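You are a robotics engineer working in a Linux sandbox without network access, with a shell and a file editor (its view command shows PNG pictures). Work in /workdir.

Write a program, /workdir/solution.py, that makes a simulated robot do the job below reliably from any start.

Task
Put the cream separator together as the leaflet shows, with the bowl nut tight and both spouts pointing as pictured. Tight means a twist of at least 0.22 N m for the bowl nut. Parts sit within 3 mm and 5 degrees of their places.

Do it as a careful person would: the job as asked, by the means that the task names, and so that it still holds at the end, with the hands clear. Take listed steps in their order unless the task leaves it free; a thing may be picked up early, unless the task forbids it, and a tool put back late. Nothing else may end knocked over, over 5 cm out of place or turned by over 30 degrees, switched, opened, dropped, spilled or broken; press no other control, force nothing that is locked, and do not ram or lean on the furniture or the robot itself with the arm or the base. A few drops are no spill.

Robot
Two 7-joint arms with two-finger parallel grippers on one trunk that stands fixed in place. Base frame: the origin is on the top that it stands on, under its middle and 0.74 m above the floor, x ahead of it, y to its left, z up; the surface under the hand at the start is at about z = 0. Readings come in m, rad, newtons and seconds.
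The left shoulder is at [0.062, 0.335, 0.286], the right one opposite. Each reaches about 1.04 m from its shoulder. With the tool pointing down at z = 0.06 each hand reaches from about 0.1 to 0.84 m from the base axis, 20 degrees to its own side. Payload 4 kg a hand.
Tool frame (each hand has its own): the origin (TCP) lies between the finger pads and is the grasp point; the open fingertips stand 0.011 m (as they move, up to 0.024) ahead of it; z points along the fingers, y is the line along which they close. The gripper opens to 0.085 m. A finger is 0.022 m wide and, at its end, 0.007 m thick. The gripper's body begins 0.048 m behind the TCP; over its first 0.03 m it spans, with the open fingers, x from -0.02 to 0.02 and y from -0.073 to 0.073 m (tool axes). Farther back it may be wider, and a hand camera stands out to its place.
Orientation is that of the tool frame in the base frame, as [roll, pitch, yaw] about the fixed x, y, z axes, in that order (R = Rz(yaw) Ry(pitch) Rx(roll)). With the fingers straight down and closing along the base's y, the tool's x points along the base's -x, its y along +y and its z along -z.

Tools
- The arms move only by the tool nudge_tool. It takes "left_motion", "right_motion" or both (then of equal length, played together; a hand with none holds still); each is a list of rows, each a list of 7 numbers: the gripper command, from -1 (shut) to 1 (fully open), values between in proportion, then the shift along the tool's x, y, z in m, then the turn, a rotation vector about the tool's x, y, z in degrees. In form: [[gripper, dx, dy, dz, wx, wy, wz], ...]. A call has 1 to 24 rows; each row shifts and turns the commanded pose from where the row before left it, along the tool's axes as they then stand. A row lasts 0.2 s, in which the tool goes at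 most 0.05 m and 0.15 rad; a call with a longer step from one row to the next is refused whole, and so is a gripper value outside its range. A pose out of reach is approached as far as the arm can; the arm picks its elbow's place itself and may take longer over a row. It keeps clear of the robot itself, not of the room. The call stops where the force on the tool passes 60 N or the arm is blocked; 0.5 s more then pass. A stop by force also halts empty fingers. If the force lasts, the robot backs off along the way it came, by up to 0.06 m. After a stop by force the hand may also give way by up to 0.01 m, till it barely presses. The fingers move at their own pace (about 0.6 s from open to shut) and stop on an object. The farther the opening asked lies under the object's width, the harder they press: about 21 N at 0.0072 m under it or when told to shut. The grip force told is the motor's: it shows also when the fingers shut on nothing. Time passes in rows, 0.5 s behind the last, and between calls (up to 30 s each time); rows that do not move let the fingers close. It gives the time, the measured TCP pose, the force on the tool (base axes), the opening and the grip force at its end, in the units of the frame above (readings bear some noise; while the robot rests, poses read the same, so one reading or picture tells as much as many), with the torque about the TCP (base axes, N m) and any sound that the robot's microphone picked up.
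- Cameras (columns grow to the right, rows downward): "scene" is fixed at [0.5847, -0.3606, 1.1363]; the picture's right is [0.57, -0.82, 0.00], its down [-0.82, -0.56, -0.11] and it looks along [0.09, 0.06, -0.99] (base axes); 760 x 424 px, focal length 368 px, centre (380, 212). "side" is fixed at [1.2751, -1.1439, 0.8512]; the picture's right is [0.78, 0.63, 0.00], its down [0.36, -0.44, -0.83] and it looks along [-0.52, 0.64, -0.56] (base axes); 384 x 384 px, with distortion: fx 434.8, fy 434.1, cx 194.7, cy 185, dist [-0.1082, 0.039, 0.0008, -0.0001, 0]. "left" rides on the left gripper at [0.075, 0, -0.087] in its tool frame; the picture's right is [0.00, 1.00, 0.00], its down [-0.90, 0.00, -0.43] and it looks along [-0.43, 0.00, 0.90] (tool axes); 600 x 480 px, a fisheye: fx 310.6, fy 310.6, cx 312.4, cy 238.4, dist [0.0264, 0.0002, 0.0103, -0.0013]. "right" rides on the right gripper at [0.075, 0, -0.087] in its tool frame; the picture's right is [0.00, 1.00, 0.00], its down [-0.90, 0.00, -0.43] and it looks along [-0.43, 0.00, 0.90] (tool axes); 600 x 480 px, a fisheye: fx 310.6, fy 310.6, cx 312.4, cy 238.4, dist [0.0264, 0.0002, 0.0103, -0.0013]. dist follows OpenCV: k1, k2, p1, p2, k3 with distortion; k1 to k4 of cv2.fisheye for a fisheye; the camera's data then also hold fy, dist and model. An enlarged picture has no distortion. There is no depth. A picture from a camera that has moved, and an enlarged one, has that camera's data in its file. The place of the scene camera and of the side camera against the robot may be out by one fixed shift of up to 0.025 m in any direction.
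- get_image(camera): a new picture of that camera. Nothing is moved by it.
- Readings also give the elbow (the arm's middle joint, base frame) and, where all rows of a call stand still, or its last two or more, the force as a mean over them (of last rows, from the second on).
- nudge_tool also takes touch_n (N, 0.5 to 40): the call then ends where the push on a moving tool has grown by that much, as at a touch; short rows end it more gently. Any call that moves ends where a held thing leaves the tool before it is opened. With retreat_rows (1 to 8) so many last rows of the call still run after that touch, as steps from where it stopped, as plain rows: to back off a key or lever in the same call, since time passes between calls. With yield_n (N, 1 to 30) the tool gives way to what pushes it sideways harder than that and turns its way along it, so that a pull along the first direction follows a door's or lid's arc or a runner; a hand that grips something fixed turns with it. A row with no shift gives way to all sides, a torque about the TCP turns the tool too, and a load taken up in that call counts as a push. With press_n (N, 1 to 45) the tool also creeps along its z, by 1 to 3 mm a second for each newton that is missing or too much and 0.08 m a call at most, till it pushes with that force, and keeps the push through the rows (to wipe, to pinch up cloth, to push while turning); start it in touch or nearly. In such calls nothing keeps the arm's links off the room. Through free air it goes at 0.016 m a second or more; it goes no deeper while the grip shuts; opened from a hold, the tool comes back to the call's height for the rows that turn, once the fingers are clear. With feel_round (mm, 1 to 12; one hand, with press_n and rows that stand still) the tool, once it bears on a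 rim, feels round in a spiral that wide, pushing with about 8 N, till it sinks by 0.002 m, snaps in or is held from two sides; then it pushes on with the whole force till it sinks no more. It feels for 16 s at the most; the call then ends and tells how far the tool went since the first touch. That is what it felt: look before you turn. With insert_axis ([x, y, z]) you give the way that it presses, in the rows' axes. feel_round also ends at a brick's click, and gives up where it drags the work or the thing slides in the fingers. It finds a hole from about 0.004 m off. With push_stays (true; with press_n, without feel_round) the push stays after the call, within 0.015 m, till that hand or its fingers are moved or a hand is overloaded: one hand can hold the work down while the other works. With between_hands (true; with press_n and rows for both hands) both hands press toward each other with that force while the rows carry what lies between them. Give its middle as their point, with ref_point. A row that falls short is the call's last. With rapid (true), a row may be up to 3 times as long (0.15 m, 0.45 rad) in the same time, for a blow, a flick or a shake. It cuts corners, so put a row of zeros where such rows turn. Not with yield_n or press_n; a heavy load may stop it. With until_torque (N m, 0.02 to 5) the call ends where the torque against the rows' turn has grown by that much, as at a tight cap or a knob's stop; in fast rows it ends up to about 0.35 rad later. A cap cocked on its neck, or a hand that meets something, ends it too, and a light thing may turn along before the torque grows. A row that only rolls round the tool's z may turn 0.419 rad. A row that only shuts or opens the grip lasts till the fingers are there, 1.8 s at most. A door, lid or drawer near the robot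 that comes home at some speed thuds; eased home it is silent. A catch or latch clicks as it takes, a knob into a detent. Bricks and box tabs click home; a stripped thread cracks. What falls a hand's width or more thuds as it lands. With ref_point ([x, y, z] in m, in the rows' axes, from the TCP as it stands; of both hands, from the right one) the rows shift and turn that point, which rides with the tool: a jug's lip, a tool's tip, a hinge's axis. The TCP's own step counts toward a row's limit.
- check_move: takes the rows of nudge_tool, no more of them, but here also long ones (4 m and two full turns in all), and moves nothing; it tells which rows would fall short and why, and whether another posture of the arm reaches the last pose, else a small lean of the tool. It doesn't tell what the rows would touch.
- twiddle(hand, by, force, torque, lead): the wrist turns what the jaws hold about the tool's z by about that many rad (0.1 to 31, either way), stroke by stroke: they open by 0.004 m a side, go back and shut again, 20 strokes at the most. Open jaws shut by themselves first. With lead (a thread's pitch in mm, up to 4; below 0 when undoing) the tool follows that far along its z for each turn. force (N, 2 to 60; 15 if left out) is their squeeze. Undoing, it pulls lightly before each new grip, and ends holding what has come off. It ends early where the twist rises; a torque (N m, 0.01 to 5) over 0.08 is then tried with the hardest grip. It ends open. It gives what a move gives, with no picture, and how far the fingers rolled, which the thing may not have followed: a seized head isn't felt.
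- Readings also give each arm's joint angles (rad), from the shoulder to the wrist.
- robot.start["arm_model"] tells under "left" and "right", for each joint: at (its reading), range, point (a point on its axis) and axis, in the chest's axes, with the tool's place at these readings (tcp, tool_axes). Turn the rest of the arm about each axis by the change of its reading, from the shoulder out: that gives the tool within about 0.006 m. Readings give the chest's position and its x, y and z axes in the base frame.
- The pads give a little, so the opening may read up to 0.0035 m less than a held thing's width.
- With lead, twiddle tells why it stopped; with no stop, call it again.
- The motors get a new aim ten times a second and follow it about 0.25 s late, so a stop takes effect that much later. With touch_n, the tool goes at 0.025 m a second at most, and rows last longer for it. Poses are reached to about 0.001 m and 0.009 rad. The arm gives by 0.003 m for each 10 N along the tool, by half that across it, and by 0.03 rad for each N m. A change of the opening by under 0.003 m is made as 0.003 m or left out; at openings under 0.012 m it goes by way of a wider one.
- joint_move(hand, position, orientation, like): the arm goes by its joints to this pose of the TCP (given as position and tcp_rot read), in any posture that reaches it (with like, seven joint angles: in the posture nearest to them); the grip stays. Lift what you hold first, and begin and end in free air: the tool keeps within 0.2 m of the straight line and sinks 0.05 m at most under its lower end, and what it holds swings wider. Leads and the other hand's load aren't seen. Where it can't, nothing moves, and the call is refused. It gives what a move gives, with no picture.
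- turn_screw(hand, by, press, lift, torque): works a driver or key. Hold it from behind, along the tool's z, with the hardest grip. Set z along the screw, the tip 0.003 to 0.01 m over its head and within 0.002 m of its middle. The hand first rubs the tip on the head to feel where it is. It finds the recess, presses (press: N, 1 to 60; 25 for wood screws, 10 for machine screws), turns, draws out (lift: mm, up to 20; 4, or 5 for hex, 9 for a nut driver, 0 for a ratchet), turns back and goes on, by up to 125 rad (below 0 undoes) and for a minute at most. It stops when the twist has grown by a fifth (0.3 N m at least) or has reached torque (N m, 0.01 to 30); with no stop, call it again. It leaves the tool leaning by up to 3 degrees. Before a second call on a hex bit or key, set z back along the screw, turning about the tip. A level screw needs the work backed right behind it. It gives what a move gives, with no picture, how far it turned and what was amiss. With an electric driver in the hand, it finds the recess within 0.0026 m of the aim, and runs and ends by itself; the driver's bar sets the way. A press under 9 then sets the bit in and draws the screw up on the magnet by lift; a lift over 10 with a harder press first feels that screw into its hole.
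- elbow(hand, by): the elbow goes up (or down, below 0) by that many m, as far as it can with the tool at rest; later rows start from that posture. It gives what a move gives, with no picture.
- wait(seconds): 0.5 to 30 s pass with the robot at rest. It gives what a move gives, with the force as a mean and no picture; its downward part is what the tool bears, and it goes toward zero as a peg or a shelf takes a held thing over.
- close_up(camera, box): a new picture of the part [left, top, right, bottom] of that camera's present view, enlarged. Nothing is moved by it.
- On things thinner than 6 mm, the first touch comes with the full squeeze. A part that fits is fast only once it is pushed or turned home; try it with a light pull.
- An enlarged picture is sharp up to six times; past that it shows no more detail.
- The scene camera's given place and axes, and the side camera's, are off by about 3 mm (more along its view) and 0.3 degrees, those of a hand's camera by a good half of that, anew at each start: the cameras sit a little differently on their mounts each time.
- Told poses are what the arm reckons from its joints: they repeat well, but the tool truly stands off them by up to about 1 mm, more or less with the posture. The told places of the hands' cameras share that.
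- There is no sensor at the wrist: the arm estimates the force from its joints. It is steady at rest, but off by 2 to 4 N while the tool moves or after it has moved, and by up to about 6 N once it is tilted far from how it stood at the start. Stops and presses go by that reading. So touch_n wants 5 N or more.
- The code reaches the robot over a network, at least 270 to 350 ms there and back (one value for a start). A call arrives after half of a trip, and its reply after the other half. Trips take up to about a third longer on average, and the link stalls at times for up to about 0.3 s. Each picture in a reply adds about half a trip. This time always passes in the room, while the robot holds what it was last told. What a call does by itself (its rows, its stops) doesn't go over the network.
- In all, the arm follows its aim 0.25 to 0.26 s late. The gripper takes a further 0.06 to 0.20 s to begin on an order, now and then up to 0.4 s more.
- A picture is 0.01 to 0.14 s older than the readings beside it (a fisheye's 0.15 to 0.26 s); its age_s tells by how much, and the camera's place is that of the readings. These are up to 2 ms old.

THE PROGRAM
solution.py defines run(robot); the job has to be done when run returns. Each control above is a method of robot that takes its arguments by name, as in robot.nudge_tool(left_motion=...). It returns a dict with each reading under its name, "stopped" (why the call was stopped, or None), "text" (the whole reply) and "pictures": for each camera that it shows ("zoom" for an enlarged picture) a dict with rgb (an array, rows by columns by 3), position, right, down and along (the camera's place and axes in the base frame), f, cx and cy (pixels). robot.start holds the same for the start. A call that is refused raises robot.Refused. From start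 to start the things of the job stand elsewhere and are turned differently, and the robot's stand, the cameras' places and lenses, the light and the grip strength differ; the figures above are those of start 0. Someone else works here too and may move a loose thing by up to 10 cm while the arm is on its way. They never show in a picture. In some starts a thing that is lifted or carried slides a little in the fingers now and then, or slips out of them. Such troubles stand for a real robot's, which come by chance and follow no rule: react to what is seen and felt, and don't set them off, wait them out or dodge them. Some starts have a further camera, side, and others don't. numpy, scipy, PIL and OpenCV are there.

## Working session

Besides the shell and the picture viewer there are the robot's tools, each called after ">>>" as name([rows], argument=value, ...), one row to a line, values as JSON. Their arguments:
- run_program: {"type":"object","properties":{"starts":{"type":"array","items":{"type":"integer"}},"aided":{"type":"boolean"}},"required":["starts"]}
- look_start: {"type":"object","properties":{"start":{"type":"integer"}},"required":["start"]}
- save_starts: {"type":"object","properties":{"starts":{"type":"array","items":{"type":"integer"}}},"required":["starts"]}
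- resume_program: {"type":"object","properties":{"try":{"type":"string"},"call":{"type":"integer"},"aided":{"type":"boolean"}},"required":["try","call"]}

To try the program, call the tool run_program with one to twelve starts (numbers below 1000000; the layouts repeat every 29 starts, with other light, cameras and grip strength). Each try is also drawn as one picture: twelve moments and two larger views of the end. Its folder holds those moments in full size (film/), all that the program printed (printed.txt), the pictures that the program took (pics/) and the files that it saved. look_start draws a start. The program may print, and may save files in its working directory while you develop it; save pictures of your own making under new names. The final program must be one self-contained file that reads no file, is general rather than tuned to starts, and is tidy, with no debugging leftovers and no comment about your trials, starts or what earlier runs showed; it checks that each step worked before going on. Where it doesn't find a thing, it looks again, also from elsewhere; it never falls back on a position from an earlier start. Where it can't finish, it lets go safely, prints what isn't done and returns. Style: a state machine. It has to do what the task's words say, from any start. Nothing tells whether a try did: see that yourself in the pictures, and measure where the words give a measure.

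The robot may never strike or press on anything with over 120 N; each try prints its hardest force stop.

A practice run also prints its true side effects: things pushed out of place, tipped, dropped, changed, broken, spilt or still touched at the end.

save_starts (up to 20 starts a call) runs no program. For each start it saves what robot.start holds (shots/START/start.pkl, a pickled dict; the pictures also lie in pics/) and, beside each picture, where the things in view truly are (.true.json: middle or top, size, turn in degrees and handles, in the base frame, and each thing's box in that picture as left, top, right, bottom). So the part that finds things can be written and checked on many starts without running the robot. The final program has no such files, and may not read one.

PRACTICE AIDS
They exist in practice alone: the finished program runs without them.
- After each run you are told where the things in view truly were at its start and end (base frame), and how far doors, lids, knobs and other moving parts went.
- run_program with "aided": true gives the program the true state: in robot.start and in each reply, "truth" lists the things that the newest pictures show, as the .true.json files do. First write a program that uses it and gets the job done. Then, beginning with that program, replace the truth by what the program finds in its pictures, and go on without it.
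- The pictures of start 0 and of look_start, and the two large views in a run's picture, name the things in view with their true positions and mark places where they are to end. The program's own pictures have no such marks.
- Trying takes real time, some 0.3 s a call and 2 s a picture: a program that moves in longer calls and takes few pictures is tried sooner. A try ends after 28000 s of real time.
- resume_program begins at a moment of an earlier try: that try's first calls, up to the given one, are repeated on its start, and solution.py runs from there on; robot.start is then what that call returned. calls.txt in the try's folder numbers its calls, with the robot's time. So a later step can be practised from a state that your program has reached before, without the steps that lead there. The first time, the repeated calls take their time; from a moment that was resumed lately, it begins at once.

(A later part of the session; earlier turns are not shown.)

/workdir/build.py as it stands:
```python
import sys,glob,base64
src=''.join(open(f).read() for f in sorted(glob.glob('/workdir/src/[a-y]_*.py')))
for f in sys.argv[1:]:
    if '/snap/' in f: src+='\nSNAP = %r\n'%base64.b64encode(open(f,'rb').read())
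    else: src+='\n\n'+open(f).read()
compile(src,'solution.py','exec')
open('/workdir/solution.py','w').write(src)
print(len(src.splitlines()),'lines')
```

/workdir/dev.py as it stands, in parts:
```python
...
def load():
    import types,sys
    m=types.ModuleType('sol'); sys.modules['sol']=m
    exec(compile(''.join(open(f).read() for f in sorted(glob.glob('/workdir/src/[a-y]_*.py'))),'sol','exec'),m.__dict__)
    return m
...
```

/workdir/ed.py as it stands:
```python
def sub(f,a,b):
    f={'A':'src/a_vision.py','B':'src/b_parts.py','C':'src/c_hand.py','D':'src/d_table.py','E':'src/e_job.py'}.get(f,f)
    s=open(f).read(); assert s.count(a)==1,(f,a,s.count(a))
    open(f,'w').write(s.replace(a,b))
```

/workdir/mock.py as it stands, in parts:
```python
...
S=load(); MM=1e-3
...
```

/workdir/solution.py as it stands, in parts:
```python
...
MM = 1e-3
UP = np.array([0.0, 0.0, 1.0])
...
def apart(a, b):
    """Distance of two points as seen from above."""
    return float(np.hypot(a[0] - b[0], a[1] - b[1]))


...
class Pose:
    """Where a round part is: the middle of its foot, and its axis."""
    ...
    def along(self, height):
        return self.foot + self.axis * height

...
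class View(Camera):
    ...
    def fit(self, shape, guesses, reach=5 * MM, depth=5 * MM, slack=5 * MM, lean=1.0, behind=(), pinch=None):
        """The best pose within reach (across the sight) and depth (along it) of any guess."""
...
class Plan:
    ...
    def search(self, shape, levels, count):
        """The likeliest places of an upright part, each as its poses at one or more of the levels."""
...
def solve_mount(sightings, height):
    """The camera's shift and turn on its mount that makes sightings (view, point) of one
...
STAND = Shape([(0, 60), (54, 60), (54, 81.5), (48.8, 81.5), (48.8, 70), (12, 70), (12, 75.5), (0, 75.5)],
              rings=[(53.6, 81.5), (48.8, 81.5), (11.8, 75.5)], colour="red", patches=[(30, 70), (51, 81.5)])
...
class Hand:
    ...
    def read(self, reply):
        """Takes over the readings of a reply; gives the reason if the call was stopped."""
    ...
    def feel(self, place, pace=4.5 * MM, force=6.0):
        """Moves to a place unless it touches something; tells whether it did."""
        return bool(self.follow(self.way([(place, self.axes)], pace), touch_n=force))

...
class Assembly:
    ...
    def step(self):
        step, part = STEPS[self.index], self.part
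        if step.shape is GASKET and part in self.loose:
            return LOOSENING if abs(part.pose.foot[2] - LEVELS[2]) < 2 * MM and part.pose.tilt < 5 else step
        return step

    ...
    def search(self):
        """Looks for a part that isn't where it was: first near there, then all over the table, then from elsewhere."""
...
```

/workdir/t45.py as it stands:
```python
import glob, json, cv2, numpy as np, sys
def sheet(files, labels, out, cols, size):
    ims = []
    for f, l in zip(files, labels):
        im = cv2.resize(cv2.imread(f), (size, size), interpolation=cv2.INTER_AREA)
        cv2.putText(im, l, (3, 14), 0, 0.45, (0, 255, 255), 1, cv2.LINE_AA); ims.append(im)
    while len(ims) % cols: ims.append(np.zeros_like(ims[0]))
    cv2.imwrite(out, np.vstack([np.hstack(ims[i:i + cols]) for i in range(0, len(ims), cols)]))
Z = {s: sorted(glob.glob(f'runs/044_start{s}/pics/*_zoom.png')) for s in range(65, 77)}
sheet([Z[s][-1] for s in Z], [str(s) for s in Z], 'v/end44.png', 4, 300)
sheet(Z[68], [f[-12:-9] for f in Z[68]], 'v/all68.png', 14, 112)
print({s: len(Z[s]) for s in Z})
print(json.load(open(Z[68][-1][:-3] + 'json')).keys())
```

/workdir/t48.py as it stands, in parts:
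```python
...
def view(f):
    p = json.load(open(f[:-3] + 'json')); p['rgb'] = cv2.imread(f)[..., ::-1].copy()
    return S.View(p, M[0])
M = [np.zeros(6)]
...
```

```bash
cd /workdir && python3 - <<'EOF'
from ed import sub
sub('B', '''    push: float = 6.0       # newtons with which it is set on its seat
''', '')
sub('B', "tips=62, push=13, tilt=4)", "tips=62, tilt=4)")
sub('E', "hand.feel(end - 0.02 * UP, 2 * MM, step.push)", "hand.feel(end - 0.02 * UP, 2 * MM)")
EOF
python3 build.py && awk 'length>120' solution.py; diff final_044.py solution.py; python3 - <<'EOF'
# the new limit on the top's offset, against the checks of the other parts in the logged batch
import glob, pickle, re, numpy as np, importlib.util, collections
spec = importlib.util.spec_from_file_location('S', 'solution.py'); S = importlib.util.module_from_spec(spec); spec.loader.exec_module(S)
worst = collections.defaultdict(list)
for f in glob.glob('runs/037_start*/ov/*_verify_*.pkl'):
    m = re.search(r'_verify_(\d+)\.pkl', f)
    if not m: continue
    d = pickle.load(open(f, 'rb')); foot, axis = d['pose']
    worst[d['shape']].append(S.apart(foot + axis * getattr(S, d['shape']).height, d['guesses'][0][0]) * 1e3)
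print({k: round(max(v), 1) for k, v in worst.items()})
EOF
timeout 300 python3 mock.py 0.2 11 13 2>&1 | tail -4 | cut -c1-160; python3 build.py; cp solution.py final_048.py; rm -rf src_048; cp -r src src_048; md5sum solution.py
```

```text
1665 lines
551a552
>     tilt: float = 90.0      # degrees by which it may lean, for a part whose seat leaves that open
568c569
<     Step("plug", PLUG, 203, 223, TANK, width=22, tips=62),
---
>     Step("plug", PLUG, 203, 223, TANK, width=22, tips=62, tilt=4),
1059c1060,1061
<         step = self.step
---
>         """Whether the part is down on its seat, with its foot and its top over the middle of its guide."""
>         step, middle = self.step, self.guide.pose.foot
1062c1064,1065
<         return (pose.support > 0.45 and apart(pose.foot, self.guide.pose.foot) < 3 * MM and rise > lowest
---
>         centred = apart(pose.foot, middle) < 3 * MM and apart(pose.along(step.shape.height), middle) < 4.8 * MM
>         return (pose.support > 0.45 and centred and pose.tilt < step.tilt and rise > lowest
{'DISC': 2.1, 'FLOAT': 1.2, 'DISTRIBUTOR': 1.1, 'GASKET': 2.1, 'BOTTOM': 0.6, 'COPPER': 1.0, 'PLUG': 6.5, 'SKIM': 1.1, 'CREAM': 1.3, 'CHAMBER': 2.2, 'NUT': 1.7, 'TANK': 0.9, 'HOOD': 1.2}
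The separator is assembled.
11 True t=965 calls=421 ['slip BOTTOM', 'slip DISC', 'force stop', 'jam SKIM', 'askew TANK'] [306, 56]
The separator is assembled.
12 True t=983 calls=428 ['moved DISC', 'slip DISC', 'slip SKIM', 'jam TANK', 'askew PLUG'] [306, 56]
1665 lines
1838aabfb011800583c0df6e4dee4c70  solution.py
```

>>> run_program(starts=[77,78,79,80,81,82,83,84,85,86,87,88])

```text
start 77: the program ran to its end; ended at 1112 s after 445 calls; force stops 0; side effects: none; picture: runs/048_start77/film.png
truly, at the start (base frame, m): separator stand middle [0.5, -0.19, 0.048], turned 90.0 degrees; bowl bottom middle [0.51, -0.407, 0.054], turned 89.0 degrees; bowl gasket middle [0.682, -0.333, 0.024], turned 89.0 degrees; milk distributor middle [0.508, -0.485, 0.032], turned 89.0 degrees; cone disc middle [0.592, -0.565, 0.029], turned 89.0 degrees; cone disc middle [0.59, -0.643, 0.029], turned 89.0 degrees; cone disc middle [0.593, -0.487, 0.029], turned 89.0 degrees; cone disc middle [0.675, -0.645, 0.029], turned 89.0 degrees; cone disc middle [0.677, -0.567, 0.029], turned 89.0 degrees; cone disc middle [0.678, -0.489, 0.029], turned 89.0 degrees; copper top disc middle [0.595, -0.409, 0.035], turned 89.0 degrees; bowl hood middle [0.507, -0.563, 0.039], turned 89.0 degrees; skim milk spout middle [0.619, -0.009, 0.033], turned 141.0 degrees; cream spout middle [0.629, 0.156, 0.04], turned -92.0 degrees; float chamber middle [0.443, -0.035, 0.028], turned 93.0 degrees; milk float middle [0.68, -0.411, 0.022], turned 89.0 degrees
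truly, at the end (base frame, m): separator stand middle [0.5, -0.19, 0.048], turned 90.0 degrees; bowl bottom middle [0.543, -0.19, 0.12], turned 87.0 degrees; bowl gasket middle [0.543, -0.19, 0.085], turned 96.0 degrees; milk distributor middle [0.544, -0.191, 0.113], turned 86.0 degrees; cone disc middle [0.544, -0.19, 0.107], turned 86.0 degrees; cone disc middle [0.543, -0.191, 0.113], turned 85.0 degrees; cone disc middle [0.544, -0.19, 0.1], turned 86.0 degrees; cone disc middle [0.543, -0.191, 0.116], turned 85.0 degrees; cone disc middle [0.544, -0.191, 0.11], turned 85.0 degrees; cone disc middle [0.544, -0.19, 0.103], turned 86.0 degrees; copper top disc middle [0.543, -0.191, 0.126], turned 86.0 degrees; bowl hood middle [0.542, -0.19, 0.116], turned 85.0 degrees; skim milk spout middle [0.557, -0.21, 0.097], turned -55.0 degrees; cream spout middle [0.556, -0.169, 0.142], turned 55.0 degrees; float chamber middle [0.543, -0.189, 0.182], turned 93.0 degrees; milk float middle [0.542, -0.189, 0.187], turned 89.0 degrees
The separator is assembled.

start 78: the program ran to its end; ended at 1074 s after 411 calls; force stops 0; side effects: none; picture: runs/048_start78/film.png
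truly, at the start (base frame, m): separator stand middle [0.5, -0.19, 0.048], turned 90.0 degrees; bowl bottom middle [0.495, -0.412, 0.054], turned 90.0 degrees; bowl gasket middle [0.665, -0.334, 0.024], turned 90.0 degrees; milk distributor middle [0.495, -0.49, 0.032], turned 90.0 degrees; cone disc middle [0.58, -0.568, 0.029], turned 90.0 degrees; cone disc middle [0.58, -0.646, 0.029], turned 90.0 degrees; cone disc middle [0.58, -0.49, 0.029], turned 90.0 degrees; cone disc middle [0.665, -0.646, 0.029], turned 90.0 degrees; cone disc middle [0.665, -0.568, 0.029], turned 90.0 degrees; cone disc middle [0.665, -0.49, 0.029], turned 90.0 degrees; copper top disc middle [0.58, -0.412, 0.035], turned 90.0 degrees; bowl hood middle [0.495, -0.568, 0.039], turned 90.0 degrees; skim milk spout middle [0.628, 0.006, 0.033], turned 141.0 degrees; cream spout middle [0.638, 0.172, 0.04], turned -92.0 degrees; float chamber middle [0.452, -0.019, 0.028], turned 93.0 degrees; milk float middle [0.665, -0.412, 0.022], turned 90.0 degrees
truly, at the end (base frame, m): separator stand middle [0.5, -0.19, 0.048], turned 90.0 degrees; bowl bottom middle [0.543, -0.19, 0.12], turned 86.0 degrees; bowl gasket middle [0.543, -0.191, 0.085], turned 95.0 degrees; milk distributor middle [0.543, -0.19, 0.113], turned 85.0 degrees; cone disc middle [0.543, -0.19, 0.107], turned 87.0 degrees; cone disc middle [0.543, -0.19, 0.113], turned 87.0 degrees; cone disc middle [0.544, -0.19, 0.1], turned 86.0 degrees; cone disc middle [0.543, -0.19, 0.116], turned 86.0 degrees; cone disc middle [0.543, -0.19, 0.11], turned 86.0 degrees; cone disc middle [0.544, -0.19, 0.103], turned 86.0 degrees; copper top disc middle [0.543, -0.191, 0.126], turned 86.0 degrees; bowl hood middle [0.542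, -0.19, 0.116], turned 86.0 degrees; skim milk spout middle [0.557, -0.21, 0.097], turned -55.0 degrees; cream spout middle [0.557, -0.169, 0.142], turned 55.0 degrees; float chamber middle [0.544, -0.19, 0.182], turned 92.0 degrees; milk float middle [0.544, -0.19, 0.187], turned 90.0 degrees
The separator is assembled.

start 79: the program ran to its end; ended at 1106 s after 435 calls; force stops 0; side effects: none; picture: runs/048_start79/film.png
truly, at the start (base frame, m): separator stand middle [0.5, -0.19, 0.048], turned 90.0 degrees; bowl bottom middle [0.487, -0.406, 0.054], turned 89.0 degrees; bowl gasket middle [0.658, -0.332, 0.024], turned 89.0 degrees; milk distributor middle [0.485, -0.484, 0.032], turned 89.0 degrees; cone disc middle [0.568, -0.564, 0.029], turned 89.0 degrees; cone disc middle [0.566, -0.642, 0.029], turned 89.0 degrees; cone disc middle [0.57, -0.486, 0.029], turned 89.0 degrees; cone disc middle [0.651, -0.644, 0.029], turned 89.0 degrees; cone disc middle [0.653, -0.566, 0.029], turned 89.0 degrees; cone disc middle [0.655, -0.488, 0.029], turned 89.0 degrees; copper top disc middle [0.572, -0.408, 0.035], turned 89.0 degrees; bowl hood middle [0.483, -0.562, 0.039], turned 89.0 degrees; skim milk spout middle [0.618, -0.004, 0.033], turned 140.0 degrees; cream spout middle [0.63, 0.161, 0.04], turned -93.0 degrees; float chamber middle [0.441, -0.027, 0.028], turned 92.0 degrees; milk float middle [0.657, -0.41, 0.022], turned 89.0 degrees
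truly, at the end (base frame, m): separator stand middle [0.5, -0.19, 0.048], turned 90.0 degrees; bowl bottom middle [0.543, -0.19, 0.12], turned 87.0 degrees; bowl gasket middle [0.543, -0.19, 0.085], turned 96.0 degrees; milk distributor middle [0.543, -0.19, 0.113], turned 80.0 degrees; cone disc middle [0.544, -0.19, 0.107], turned 87.0 degrees; cone disc middle [0.544, -0.19, 0.113], turned 87.0 degrees; cone disc middle [0.543, -0.19, 0.1], turned 87.0 degrees; cone disc middle [0.544, -0.19, 0.116], turned 87.0 degrees; cone disc middle [0.544, -0.19, 0.11], turned 87.0 degrees; cone disc middle [0.544, -0.19, 0.103], turned 86.0 degrees; copper top disc middle [0.543, -0.19, 0.126], turned 88.0 degrees; bowl hood middle [0.542, -0.19, 0.116], turned 87.0 degrees; skim milk spout middle [0.557, -0.21, 0.097], turned -55.0 degrees; cream spout middle [0.558, -0.169, 0.142], turned 54.0 degrees; float chamber middle [0.543, -0.188, 0.182], turned 92.0 degrees; milk float middle [0.542, -0.189, 0.187], turned 89.0 degrees
The separator is assembled.

start 80: the program ran to its end; ended at 1077 s after 428 calls; force stops 0; side effects: none; picture: runs/048_start80/film.png
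truly, at the start (base frame, m): separator stand middle [0.505, -0.19, 0.048], turned 88.0 degrees; bowl bottom middle [0.485, -0.408, 0.054], turned 92.0 degrees; bowl gasket middle [0.651, -0.323, 0.024], turned 92.0 degrees; milk distributor middle [0.488, -0.486, 0.032], turned 92.0 degrees; cone disc middle [0.576, -0.561, 0.029], turned 92.0 degrees; cone disc middle [0.579, -0.639, 0.029], turned 92.0 degrees; cone disc middle [0.573, -0.483, 0.029], turned 92.0 degrees; cone disc middle [0.664, -0.635, 0.029], turned 92.0 degrees; cone disc middle [0.661, -0.557, 0.029], turned 92.0 degrees; cone disc middle [0.658, -0.479, 0.029], turned 92.0 degrees; copper top disc middle [0.57, -0.405, 0.035], turned 92.0 degrees; bowl hood middle [0.491, -0.564, 0.039], turned 92.0 degrees; skim milk spout middle [0.62, 0.003, 0.033], turned 141.0 degrees; cream spout middle [0.63, 0.169, 0.04], turned -92.0 degrees; float chamber middle [0.443, -0.023, 0.028], turned 93.0 degrees; milk float middle [0.655, -0.401, 0.022], turned 92.0 degrees
truly, at the end (base frame, m): separator stand middle [0.505, -0.19, 0.048], turned 88.0 degrees; bowl bottom middle [0.548, -0.191, 0.12], turned 84.0 degrees; bowl gasket middle [0.549, -0.191, 0.085], turned 91.0 degrees; milk distributor middle [0.548, -0.191, 0.113], turned 86.0 degrees; cone disc middle [0.548, -0.191, 0.107], turned 85.0 degrees; cone disc middle [0.548, -0.191, 0.113], turned 86.0 degrees; cone disc middle [0.547, -0.191, 0.1], turned 86.0 degrees; cone disc middle [0.547, -0.191, 0.116], turned 86.0 degrees; cone disc middle [0.548, -0.192, 0.11], turned 86.0 degrees; cone disc middle [0.548, -0.191, 0.103], turned 86.0 degrees; copper top disc middle [0.548, -0.191, 0.126], turned 86.0 degrees; bowl hood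 middle [0.547, -0.191, 0.116], turned 88.0 degrees; skim milk spout middle [0.561, -0.212, 0.097], turned -58.0 degrees; cream spout middle [0.563, -0.171, 0.142], turned 53.0 degrees; float chamber middle [0.548, -0.191, 0.182], turned 93.0 degrees; milk float middle [0.547, -0.191, 0.187], turned 92.0 degrees
The separator is assembled.

start 81: the program ran to its end; ended at 1081 s after 422 calls; force stops 0; side effects: none; picture: runs/048_start81/film.png
truly, at the start (base frame, m): separator stand middle [0.5, -0.19, 0.048], turned 90.0 degrees; bowl bottom middle [0.492, -0.414, 0.054], turned 89.0 degrees; bowl gasket middle [0.663, -0.338, 0.024], turned 89.0 degrees; milk distributor middle [0.491, -0.492, 0.032], turned 89.0 degrees; cone disc middle [0.575, -0.571, 0.029], turned 89.0 degrees; cone disc middle [0.574, -0.649, 0.029], turned 89.0 degrees; cone disc middle [0.576, -0.493, 0.029], turned 89.0 degrees; cone disc middle [0.659, -0.65, 0.029], turned 89.0 degrees; cone disc middle [0.66, -0.572, 0.029], turned 89.0 degrees; cone disc middle [0.661, -0.494, 0.029], turned 89.0 degrees; copper top disc middle [0.577, -0.415, 0.035], turned 89.0 degrees; bowl hood middle [0.49, -0.57, 0.039], turned 89.0 degrees; skim milk spout middle [0.623, 0.01, 0.033], turned 140.0 degrees; cream spout middle [0.635, 0.175, 0.04], turned -93.0 degrees; float chamber middle [0.446, -0.014, 0.028], turned 92.0 degrees; milk float middle [0.662, -0.416, 0.022], turned 89.0 degrees
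truly, at the end (base frame, m): separator stand middle [0.5, -0.19, 0.048], turned 90.0 degrees; bowl bottom middle [0.543, -0.19, 0.12], turned 85.0 degrees; bowl gasket middle [0.543, -0.19, 0.085], turned 95.0 degrees; milk distributor middle [0.543, -0.19, 0.113], turned 84.0 degrees; cone disc middle [0.543, -0.191, 0.107], turned 84.0 degrees; cone disc middle [0.543, -0.191, 0.113], turned 83.0 degrees; cone disc middle [0.543, -0.191, 0.1], turned 84.0 degrees; cone disc middle [0.543, -0.191, 0.116], turned 84.0 degrees; cone disc middle [0.543, -0.191, 0.11], turned 82.0 degrees; cone disc middle [0.543, -0.191, 0.103], turned 84.0 degrees; copper top disc middle [0.543, -0.191, 0.126], turned 51.0 degrees; bowl hood middle [0.542, -0.19, 0.116], turned 85.0 degrees; skim milk spout middle [0.557, -0.21, 0.097], turned -55.0 degrees; cream spout middle [0.556, -0.169, 0.142], turned 55.0 degrees; float chamber middle [0.542, -0.19, 0.182], turned 93.0 degrees; milk float middle [0.541, -0.189, 0.187], turned 88.0 degrees
The separator is assembled.

start 82: the program ran to its end; ended at 1105 s after 414 calls; force stops 0; side effects: none; picture: runs/048_start82/film.png
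truly, at the start (base frame, m): separator stand middle [0.5, -0.19, 0.048], turned 90.0 degrees; bowl bottom middle [0.492, -0.405, 0.054], turned 91.0 degrees; bowl gasket middle [0.66, -0.323, 0.024], turned 91.0 degrees; milk distributor middle [0.494, -0.483, 0.032], turned 91.0 degrees; cone disc middle [0.581, -0.559, 0.029], turned 91.0 degrees; cone disc middle [0.582, -0.637, 0.029], turned 91.0 degrees; cone disc middle [0.579, -0.481, 0.029], turned 91.0 degrees; cone disc middle [0.667, -0.635, 0.029], turned 91.0 degrees; cone disc middle [0.666, -0.557, 0.029], turned 91.0 degrees; cone disc middle [0.664, -0.479, 0.029], turned 91.0 degrees; copper top disc middle [0.577, -0.403, 0.035], turned 91.0 degrees; bowl hood middle [0.496, -0.561, 0.039], turned 91.0 degrees; skim milk spout middle [0.625, 0.007, 0.033], turned 142.0 degrees; cream spout middle [0.631, 0.172, 0.04], turned -91.0 degrees; float chamber middle [0.449, -0.022, 0.028], turned 94.0 degrees; milk float middle [0.662, -0.401, 0.022], turned 91.0 degrees
truly, at the end (base frame, m): separator stand middle [0.5, -0.19, 0.048], turned 90.0 degrees; bowl bottom middle [0.543, -0.19, 0.12], turned 86.0 degrees; bowl gasket middle [0.543, -0.19, 0.085], turned 96.0 degrees; milk distributor middle [0.543, -0.191, 0.113], turned 88.0 degrees; cone disc middle [0.543, -0.19, 0.107], turned 91.0 degrees; cone disc middle [0.543, -0.191, 0.113], turned 94.0 degrees; cone disc middle [0.543, -0.19, 0.1], turned 89.0 degrees; cone disc middle [0.543, -0.191, 0.116], turned 89.0 degrees; cone disc middle [0.543, -0.19, 0.11], turned 89.0 degrees; cone disc middle [0.543, -0.19, 0.103], turned 92.0 degrees; copper top disc middle [0.543, -0.191, 0.126], turned 88.0 degrees; bowl hood middle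 [0.542, -0.19, 0.116], turned 88.0 degrees; skim milk spout middle [0.557, -0.21, 0.097], turned -55.0 degrees; cream spout middle [0.557, -0.169, 0.142], turned 55.0 degrees; float chamber middle [0.542, -0.188, 0.182], turned 95.0 degrees; milk float middle [0.543, -0.189, 0.187], turned 91.0 degrees
The separator is assembled.

start 83: the program ran to its end; ended at 1077 s after 413 calls; force stops 0; side effects: none; picture: runs/048_start83/film.png
truly, at the start (base frame, m): separator stand middle [0.498, -0.194, 0.048], turned 89.0 degrees; bowl bottom middle [0.47, -0.411, 0.054], turned 92.0 degrees; bowl gasket middle [0.638, -0.328, 0.024], turned 92.0 degrees; milk distributor middle [0.473, -0.489, 0.032], turned 92.0 degrees; cone disc middle [0.56, -0.565, 0.029], turned 92.0 degrees; cone disc middle [0.563, -0.643, 0.029], turned 92.0 degrees; cone disc middle [0.558, -0.487, 0.029], turned 92.0 degrees; cone disc middle [0.648, -0.64, 0.029], turned 92.0 degrees; cone disc middle [0.645, -0.562, 0.029], turned 92.0 degrees; cone disc middle [0.643, -0.484, 0.029], turned 92.0 degrees; copper top disc middle [0.555, -0.409, 0.035], turned 92.0 degrees; bowl hood middle [0.475, -0.567, 0.039], turned 92.0 degrees; skim milk spout middle [0.626, -0.004, 0.033], turned 141.0 degrees; cream spout middle [0.636, 0.161, 0.04], turned -92.0 degrees; float chamber middle [0.449, -0.029, 0.028], turned 93.0 degrees; milk float middle [0.64, -0.406, 0.022], turned 92.0 degrees
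truly, at the end (base frame, m): separator stand middle [0.498, -0.194, 0.048], turned 89.0 degrees; bowl bottom middle [0.541, -0.195, 0.12], turned 85.0 degrees; bowl gasket middle [0.54, -0.195, 0.085], turned 92.0 degrees; milk distributor middle [0.541, -0.195, 0.113], turned 88.0 degrees; cone disc middle [0.541, -0.195, 0.107], turned 89.0 degrees; cone disc middle [0.541, -0.195, 0.113], turned 88.0 degrees; cone disc middle [0.541, -0.195, 0.1], turned 88.0 degrees; cone disc middle [0.541, -0.195, 0.116], turned 88.0 degrees; cone disc middle [0.541, -0.195, 0.11], turned 88.0 degrees; cone disc middle [0.541, -0.195, 0.103], turned 89.0 degrees; copper top disc middle [0.541, -0.195, 0.126], turned 88.0 degrees; bowl hood middle [0.54, -0.195, 0.116], turned 87.0 degrees; skim milk spout middle [0.555, -0.215, 0.097], turned -56.0 degrees; cream spout middle [0.555, -0.175, 0.142], turned 55.0 degrees; float chamber middle [0.541, -0.196, 0.182], turned 94.0 degrees; milk float middle [0.541, -0.196, 0.187], turned 92.0 degrees
The separator is assembled.

start 84: the program ran to its end; ended at 1063 s after 412 calls; force stops 0; side effects: none; picture: runs/048_start84/film.png
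truly, at the start (base frame, m): separator stand middle [0.511, -0.196, 0.048], turned 90.0 degrees; bowl bottom middle [0.484, -0.405, 0.054], turned 87.0 degrees; bowl gasket middle [0.658, -0.335, 0.024], turned 87.0 degrees; milk distributor middle [0.481, -0.483, 0.032], turned 87.0 degrees; cone disc middle [0.562, -0.565, 0.029], turned 87.0 degrees; cone disc middle [0.559, -0.643, 0.029], turned 87.0 degrees; cone disc middle [0.566, -0.487, 0.029], turned 87.0 degrees; cone disc middle [0.644, -0.647, 0.029], turned 87.0 degrees; cone disc middle [0.647, -0.569, 0.029], turned 87.0 degrees; cone disc middle [0.651, -0.491, 0.029], turned 87.0 degrees; copper top disc middle [0.569, -0.409, 0.035], turned 87.0 degrees; bowl hood middle [0.478, -0.561, 0.039], turned 87.0 degrees; skim milk spout middle [0.622, -0.014, 0.033], turned 140.0 degrees; cream spout middle [0.634, 0.152, 0.04], turned -93.0 degrees; float chamber middle [0.445, -0.037, 0.028], turned 92.0 degrees; milk float middle [0.654, -0.413, 0.022], turned 87.0 degrees
truly, at the end (base frame, m): separator stand middle [0.511, -0.196, 0.048], turned 90.0 degrees; bowl bottom middle [0.554, -0.195, 0.12], turned 87.0 degrees; bowl gasket middle [0.553, -0.195, 0.085], turned 95.0 degrees; milk distributor middle [0.554, -0.196, 0.113], turned 85.0 degrees; cone disc middle [0.555, -0.196, 0.107], turned 82.0 degrees; cone disc middle [0.555, -0.195, 0.113], turned 83.0 degrees; cone disc middle [0.554, -0.195, 0.1], turned 83.0 degrees; cone disc middle [0.555, -0.196, 0.116], turned 83.0 degrees; cone disc middle [0.555, -0.195, 0.11], turned 83.0 degrees; cone disc middle [0.554, -0.196, 0.103], turned 82.0 degrees; copper top disc middle [0.554, -0.196, 0.126], turned 84.0 degrees; bowl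 hood middle [0.554, -0.195, 0.116], turned 84.0 degrees; skim milk spout middle [0.568, -0.215, 0.097], turned -55.0 degrees; cream spout middle [0.568, -0.174, 0.142], turned 55.0 degrees; float chamber middle [0.555, -0.195, 0.182], turned 92.0 degrees; milk float middle [0.554, -0.195, 0.187], turned 87.0 degrees
The separator is assembled.

start 85: the program ran to its end; ended at 1037 s after 408 calls; force stops 0; side effects: none; picture: runs/048_start85/film.png
truly, at the start (base frame, m): separator stand middle [0.498, -0.19, 0.048], turned 88.0 degrees; bowl bottom middle [0.487, -0.409, 0.054], turned 88.0 degrees; bowl gasket middle [0.66, -0.338, 0.024], turned 88.0 degrees; milk distributor middle [0.483, -0.487, 0.032], turned 88.0 degrees; cone disc middle [0.565, -0.568, 0.029], turned 88.0 degrees; cone disc middle [0.562, -0.646, 0.029], turned 88.0 degrees; cone disc middle [0.568, -0.49, 0.029], turned 88.0 degrees; cone disc middle [0.647, -0.65, 0.029], turned 88.0 degrees; cone disc middle [0.65, -0.572, 0.029], turned 88.0 degrees; cone disc middle [0.653, -0.494, 0.029], turned 88.0 degrees; copper top disc middle [0.571, -0.412, 0.035], turned 88.0 degrees; bowl hood middle [0.48, -0.565, 0.039], turned 88.0 degrees; skim milk spout middle [0.644, 0.008, 0.033], turned 144.0 degrees; cream spout middle [0.645, 0.174, 0.04], turned -89.0 degrees; float chamber middle [0.469, -0.026, 0.028], turned 96.0 degrees; milk float middle [0.656, -0.416, 0.022], turned 88.0 degrees
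truly, at the end (base frame, m): separator stand middle [0.498, -0.19, 0.048], turned 88.0 degrees; bowl bottom middle [0.541, -0.191, 0.12], turned 85.0 degrees; bowl gasket middle [0.541, -0.192, 0.085], turned 95.0 degrees; milk distributor middle [0.541, -0.192, 0.113], turned 85.0 degrees; cone disc middle [0.542, -0.192, 0.107], turned 85.0 degrees; cone disc middle [0.541, -0.192, 0.113], turned 84.0 degrees; cone disc middle [0.541, -0.192, 0.1], turned 84.0 degrees; cone disc middle [0.541, -0.191, 0.116], turned 85.0 degrees; cone disc middle [0.542, -0.192, 0.11], turned 85.0 degrees; cone disc middle [0.541, -0.192, 0.103], turned 85.0 degrees; copper top disc middle [0.542, -0.192, 0.126], turned 85.0 degrees; bowl hood middle [0.541, -0.191, 0.116], turned 84.0 degrees; skim milk spout middle [0.554, -0.211, 0.097], turned -56.0 degrees; cream spout middle [0.555, -0.171, 0.142], turned 54.0 degrees; float chamber middle [0.542, -0.191, 0.182], turned 95.0 degrees; milk float middle [0.541, -0.19, 0.187], turned 88.0 degrees
The separator is assembled.

start 86: the program ran to its end; ended at 1062 s after 415 calls; force stops 0; side effects: none; picture: runs/048_start86/film.png
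truly, at the start (base frame, m): separator stand middle [0.5, -0.19, 0.048], turned 90.0 degrees; bowl bottom middle [0.514, -0.404, 0.054], turned 87.0 degrees; bowl gasket middle [0.688, -0.334, 0.024], turned 87.0 degrees; milk distributor middle [0.511, -0.482, 0.032], turned 87.0 degrees; cone disc middle [0.592, -0.564, 0.029], turned 87.0 degrees; cone disc middle [0.588, -0.642, 0.029], turned 87.0 degrees; cone disc middle [0.596, -0.486, 0.029], turned 87.0 degrees; cone disc middle [0.673, -0.646, 0.029], turned 87.0 degrees; cone disc middle [0.677, -0.568, 0.029], turned 87.0 degrees; cone disc middle [0.681, -0.49, 0.029], turned 87.0 degrees; copper top disc middle [0.599, -0.408, 0.035], turned 87.0 degrees; bowl hood middle [0.507, -0.56, 0.039], turned 87.0 degrees; skim milk spout middle [0.621, 0.002, 0.033], turned 137.0 degrees; cream spout middle [0.642, 0.166, 0.04], turned -96.0 degrees; float chamber middle [0.443, -0.012, 0.028], turned 89.0 degrees; milk float middle [0.684, -0.412, 0.022], turned 87.0 degrees
truly, at the end (base frame, m): separator stand middle [0.5, -0.19, 0.048], turned 90.0 degrees; bowl bottom middle [0.543, -0.19, 0.12], turned 86.0 degrees; bowl gasket middle [0.543, -0.19, 0.085], turned 90.0 degrees; milk distributor middle [0.543, -0.19, 0.113], turned 84.0 degrees; cone disc middle [0.544, -0.19, 0.107], turned 83.0 degrees; cone disc middle [0.543, -0.191, 0.113], turned 83.0 degrees; cone disc middle [0.544, -0.19, 0.1], turned 83.0 degrees; cone disc middle [0.544, -0.19, 0.116], turned 84.0 degrees; cone disc middle [0.544, -0.191, 0.11], turned 83.0 degrees; cone disc middle [0.543, -0.19, 0.103], turned 83.0 degrees; copper top disc middle [0.543, -0.19, 0.126], turned 84.0 degrees; bowl hood middle [0.543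, -0.19, 0.116], turned 73.0 degrees; skim milk spout middle [0.557, -0.21, 0.097], turned -54.0 degrees; cream spout middle [0.557, -0.17, 0.142], turned 56.0 degrees; float chamber middle [0.544, -0.19, 0.182], turned 87.0 degrees; milk float middle [0.542, -0.19, 0.187], turned 86.0 degrees
The separator is assembled.

start 87: the program ran to its end; ended at 1061 s after 416 calls; force stops 0; side effects: none; picture: runs/048_start87/film.png
truly, at the start (base frame, m): separator stand middle [0.506, -0.191, 0.048], turned 92.0 degrees; bowl bottom middle [0.499, -0.408, 0.054], turned 86.0 degrees; bowl gasket middle [0.674, -0.342, 0.024], turned 86.0 degrees; milk distributor middle [0.494, -0.486, 0.032], turned 86.0 degrees; cone disc middle [0.573, -0.57, 0.029], turned 86.0 degrees; cone disc middle [0.568, -0.648, 0.029], turned 86.0 degrees; cone disc middle [0.579, -0.492, 0.029], turned 86.0 degrees; cone disc middle [0.653, -0.654, 0.029], turned 86.0 degrees; cone disc middle [0.658, -0.576, 0.029], turned 86.0 degrees; cone disc middle [0.664, -0.498, 0.029], turned 86.0 degrees; copper top disc middle [0.584, -0.414, 0.035], turned 86.0 degrees; bowl hood middle [0.489, -0.564, 0.039], turned 86.0 degrees; skim milk spout middle [0.625, 0.006, 0.033], turned 136.0 degrees; cream spout middle [0.649, 0.17, 0.04], turned -97.0 degrees; float chamber middle [0.447, -0.005, 0.028], turned 88.0 degrees; milk float middle [0.669, -0.42, 0.022], turned 86.0 degrees
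truly, at the end (base frame, m): separator stand middle [0.506, -0.191, 0.048], turned 92.0 degrees; bowl bottom middle [0.549, -0.19, 0.12], turned 88.0 degrees; bowl gasket middle [0.549, -0.19, 0.085], turned 99.0 degrees; milk distributor middle [0.55, -0.19, 0.113], turned 81.0 degrees; cone disc middle [0.55, -0.19, 0.107], turned 81.0 degrees; cone disc middle [0.55, -0.19, 0.113], turned 82.0 degrees; cone disc middle [0.55, -0.191, 0.1], turned 83.0 degrees; cone disc middle [0.55, -0.19, 0.116], turned 82.0 degrees; cone disc middle [0.55, -0.191, 0.11], turned 82.0 degrees; cone disc middle [0.55, -0.191, 0.103], turned 80.0 degrees; copper top disc middle [0.55, -0.19, 0.126], turned 82.0 degrees; bowl hood middle [0.549, -0.19, 0.116], turned 82.0 degrees; skim milk spout middle [0.564, -0.209, 0.097], turned -53.0 degrees; cream spout middle [0.562, -0.169, 0.142], turned 57.0 degrees; float chamber middle [0.549, -0.19, 0.182], turned 87.0 degrees; milk float middle [0.549, -0.19, 0.187], turned 86.0 degrees
The separator is assembled.

start 88: the program ran to its end; ended at 1047 s after 406 calls; force stops 0; side effects: none; picture: runs/048_start88/film.png
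truly, at the start (base frame, m): separator stand middle [0.5, -0.19, 0.048], turned 90.0 degrees; bowl bottom middle [0.48, -0.402, 0.054], turned 86.0 degrees; bowl gasket middle [0.654, -0.335, 0.024], turned 86.0 degrees; milk distributor middle [0.475, -0.48, 0.032], turned 86.0 degrees; cone disc middle [0.555, -0.563, 0.029], turned 86.0 degrees; cone disc middle [0.55, -0.641, 0.029], turned 86.0 degrees; cone disc middle [0.56, -0.485, 0.029], turned 86.0 degrees; cone disc middle [0.635, -0.646, 0.029], turned 86.0 degrees; cone disc middle [0.64, -0.568, 0.029], turned 86.0 degrees; cone disc middle [0.645, -0.491, 0.029], turned 86.0 degrees; copper top disc middle [0.565, -0.407, 0.035], turned 86.0 degrees; bowl hood middle [0.47, -0.558, 0.039], turned 86.0 degrees; skim milk spout middle [0.619, 0.003, 0.033], turned 143.0 degrees; cream spout middle [0.623, 0.168, 0.04], turned -90.0 degrees; float chamber middle [0.443, -0.029, 0.028], turned 95.0 degrees; milk float middle [0.649, -0.413, 0.022], turned 86.0 degrees
truly, at the end (base frame, m): separator stand middle [0.5, -0.19, 0.048], turned 90.0 degrees; bowl bottom middle [0.543, -0.19, 0.12], turned 87.0 degrees; bowl gasket middle [0.543, -0.19, 0.085], turned 95.0 degrees; milk distributor middle [0.543, -0.19, 0.113], turned 83.0 degrees; cone disc middle [0.544, -0.19, 0.107], turned 84.0 degrees; cone disc middle [0.544, -0.19, 0.113], turned 84.0 degrees; cone disc middle [0.543, -0.19, 0.1], turned 84.0 degrees; cone disc middle [0.544, -0.19, 0.116], turned 83.0 degrees; cone disc middle [0.544, -0.19, 0.11], turned 84.0 degrees; cone disc middle [0.544, -0.19, 0.103], turned 84.0 degrees; copper top disc middle [0.543, -0.19, 0.126], turned 85.0 degrees; bowl hood middle [0.543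, -0.19, 0.116], turned 84.0 degrees; skim milk spout middle [0.557, -0.21, 0.097], turned -56.0 degrees; cream spout middle [0.557, -0.169, 0.142], turned 55.0 degrees; float chamber middle [0.543, -0.189, 0.182], turned 94.0 degrees; milk float middle [0.543, -0.19, 0.187], turned 86.0 degrees
The separator is assembled.
```

```bash
cd /workdir && md5sum solution.py final_048.py runs/048_start88/solution.py && cat > t50.py <<'EOF'
exec(open('t48.py').read().split("AX = ")[0])
exec(open('t45.py').read().split('Z = ')[0])
AX = {80: (.548, -.191), 83: (.541, -.195), 84: (.554, -.195), 85: (.541, -.191), 87: (.549, -.19)}
last, wide, labels = [], [], []
for s in range(77, 89):
    Z = sorted(glob.glob(f'runs/048_start{s}/pics/*_zoom.png')); ax = AX.get(s, (.543, -.19))
    at = lambda z: S.Pose(np.array([*ax, z * 1e-3]))
    M[0] = np.zeros(6); seen = []
    for f in Z[10:14]:
        w = view(f); p = w.fit(S.STAND, [at(0)], reach=0.01, lean=0.3); assert p.support > 0.4
        seen.append((w, p.along(S.STAND.height)))
    M[0] = S.solve_mount(seen, S.STAND.height)
    ax = view(Z[14]).fit(S.STAND, [at(0)], reach=0.01, lean=0.3).foot[:2]
    v = view(Z[-1])
    t = v.fit(S.TANK, [at(190.3)], reach=6e-3, depth=2e-3, lean=2.0, behind=[(S.PLUG, at(203))])
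    p = v.fit(S.PLUG, [at(203)], reach=8e-3, depth=12e-3, lean=5.0)
    knob, sock = p.along(0.07), t.along(0.013)
    calls = open(f'runs/048_start{s}/calls.txt').read().splitlines()
    tw = [int(l.split()[0]) for l in calls if 'twiddle' in l]
    k = sum(int(l.split()[0]) < tw[-1] for l in calls if 'close_up' in l)
    n = view(Z[k]).fit(S.NUT, [at(144)], reach=6e-3, depth=4e-3, lean=3.0)
    W = [i for i, f in enumerate(Z) if i >= 15 and abs(json.load(open(f[:-3] + 'json'))['position'][2] - 0.359) < 0.002 and json.load(open(f[:-3] + 'json'))['f'] < 1000]
    print(s, 'plug tilt %.1f lean %.1f z %.1f | tank' % (p.tilt, np.degrees(np.arctan2(S.apart(knob, sock), knob[2] - sock[2])), p.foot[2] * 1e3), (t.foot - at(190.3).foot) * 1e3, '%.1f | nut' % t.tilt, (n.foot - at(144).foot) * 1e3, '%.1f' % n.tilt, '| twiddles', len(tw), 'pics', len(Z), 'searches', [Z[i][-12:-9] for i in W])
    last.append(Z[-1])
    for i in W:
        wide += Z[i - 2:i + 2]; labels += ['%d %s' % (s, f[-12:-9]) for f in Z[i - 2:i + 2]]
sheet(last, [str(s) for s in range(77, 89)], 'v/end48.png', 4, 280)
sheet(wide, labels, 'v/wide48.png', 8, 190)
for s in (77, 79, 80):
    Z = sorted(glob.glob(f'runs/048_start{s}/pics/*_zoom.png'))[15:]
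    sheet(Z, [f[-12:-9] for f in Z], f'v/all{s}.png', 22, 72)
cv2.imwrite('v/all3.png', np.vstack([np.vstack([cv2.imread(f'v/all{s}.png'), np.full((8, 22 * 72, 3), 255, np.uint8)]) for s in (77, 79, 80)]))
EOF
timeout 560 python3 t50.py
```

```text
1838aabfb011800583c0df6e4dee4c70  solution.py
1838aabfb011800583c0df6e4dee4c70  final_048.py
1838aabfb011800583c0df6e4dee4c70  runs/048_start88/solution.py
77 plug tilt 3.2 lean 2.7 z 203.2 | tank [-0.9  1.2 -0.2] 0.3 | nut [-0.2 -0.7  1.5] 2.0 | twiddles 3 pics 129 searches []
78 plug tilt 3.2 lean 2.7 z 203.5 | tank [ 1.  -0.1  0. ] 0.4 | nut [0.3 0.1 0.4] 0.8 | twiddles 3 pics 117 searches []
79 plug tilt 2.9 lean 2.1 z 203.8 | tank [-0.1  0.4  0.5] 0.1 | nut [ 0.2 -0.7  1.4] 2.5 | twiddles 3 pics 125 searches ['126', '376']
80 plug tilt 3.3 lean 2.8 z 200.7 | tank [ 2.1 -0.6  0.4] 0.3 | nut [0.5 0.  0.4] 0.1 | twiddles 3 pics 120 searches []
81 plug tilt 2.5 lean 3.1 z 203.1 | tank [-1.4 -0.7  0.4] 0.6 | nut [ 0.4 -0.3  0.6] 0.2 | twiddles 3 pics 122 searches ['047', '262']
82 plug tilt 3.6 lean 2.7 z 203.8 | tank [-0.   0.5  0.8] 0.2 | nut [-0.  -0.1  0.6] 0.4 | twiddles 3 pics 117 searches []
83 plug tilt 3.6 lean 2.9 z 203.5 | tank [ 1.8 -0.1  0.4] 0.3 | nut [ 0.3 -0.1  0.5] 0.6 | twiddles 3 pics 122 searches []
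84 plug tilt 2.1 lean 2.9 z 203.1 | tank [ 2.6 -0.6  0.4] 0.5 | nut [0.3 0.1 0.7] 0.7 | twiddles 3 pics 119 searches []
85 plug tilt 2.3 lean 2.3 z 204.0 | tank [0.9 0.5 0.5] 0.3 | nut [ 0.7 -0.1  1.2] 1.1 | twiddles 3 pics 120 searches ['268']
86 plug tilt 3.3 lean 2.7 z 203.6 | tank [ 0.7 -1.1  0.6] 0.2 | nut [ 0.7 -0.1  0.7] 0.5 | twiddles 3 pics 119 searches []
87 plug tilt 3.6 lean 2.9 z 200.5 | tank [ 0.1 -0.5  0.5] 0.3 | nut [ 0.2 -0.2  0.4] 0.4 | twiddles 3 pics 124 searches ['113']
88 plug tilt 3.3 lean 2.4 z 203.5 | tank [ 0.3 -0.1  0.3] 0.5 | nut [ 0.2 -0.6  0.7] 1.2 | twiddles 3 pics 120 searches []
```

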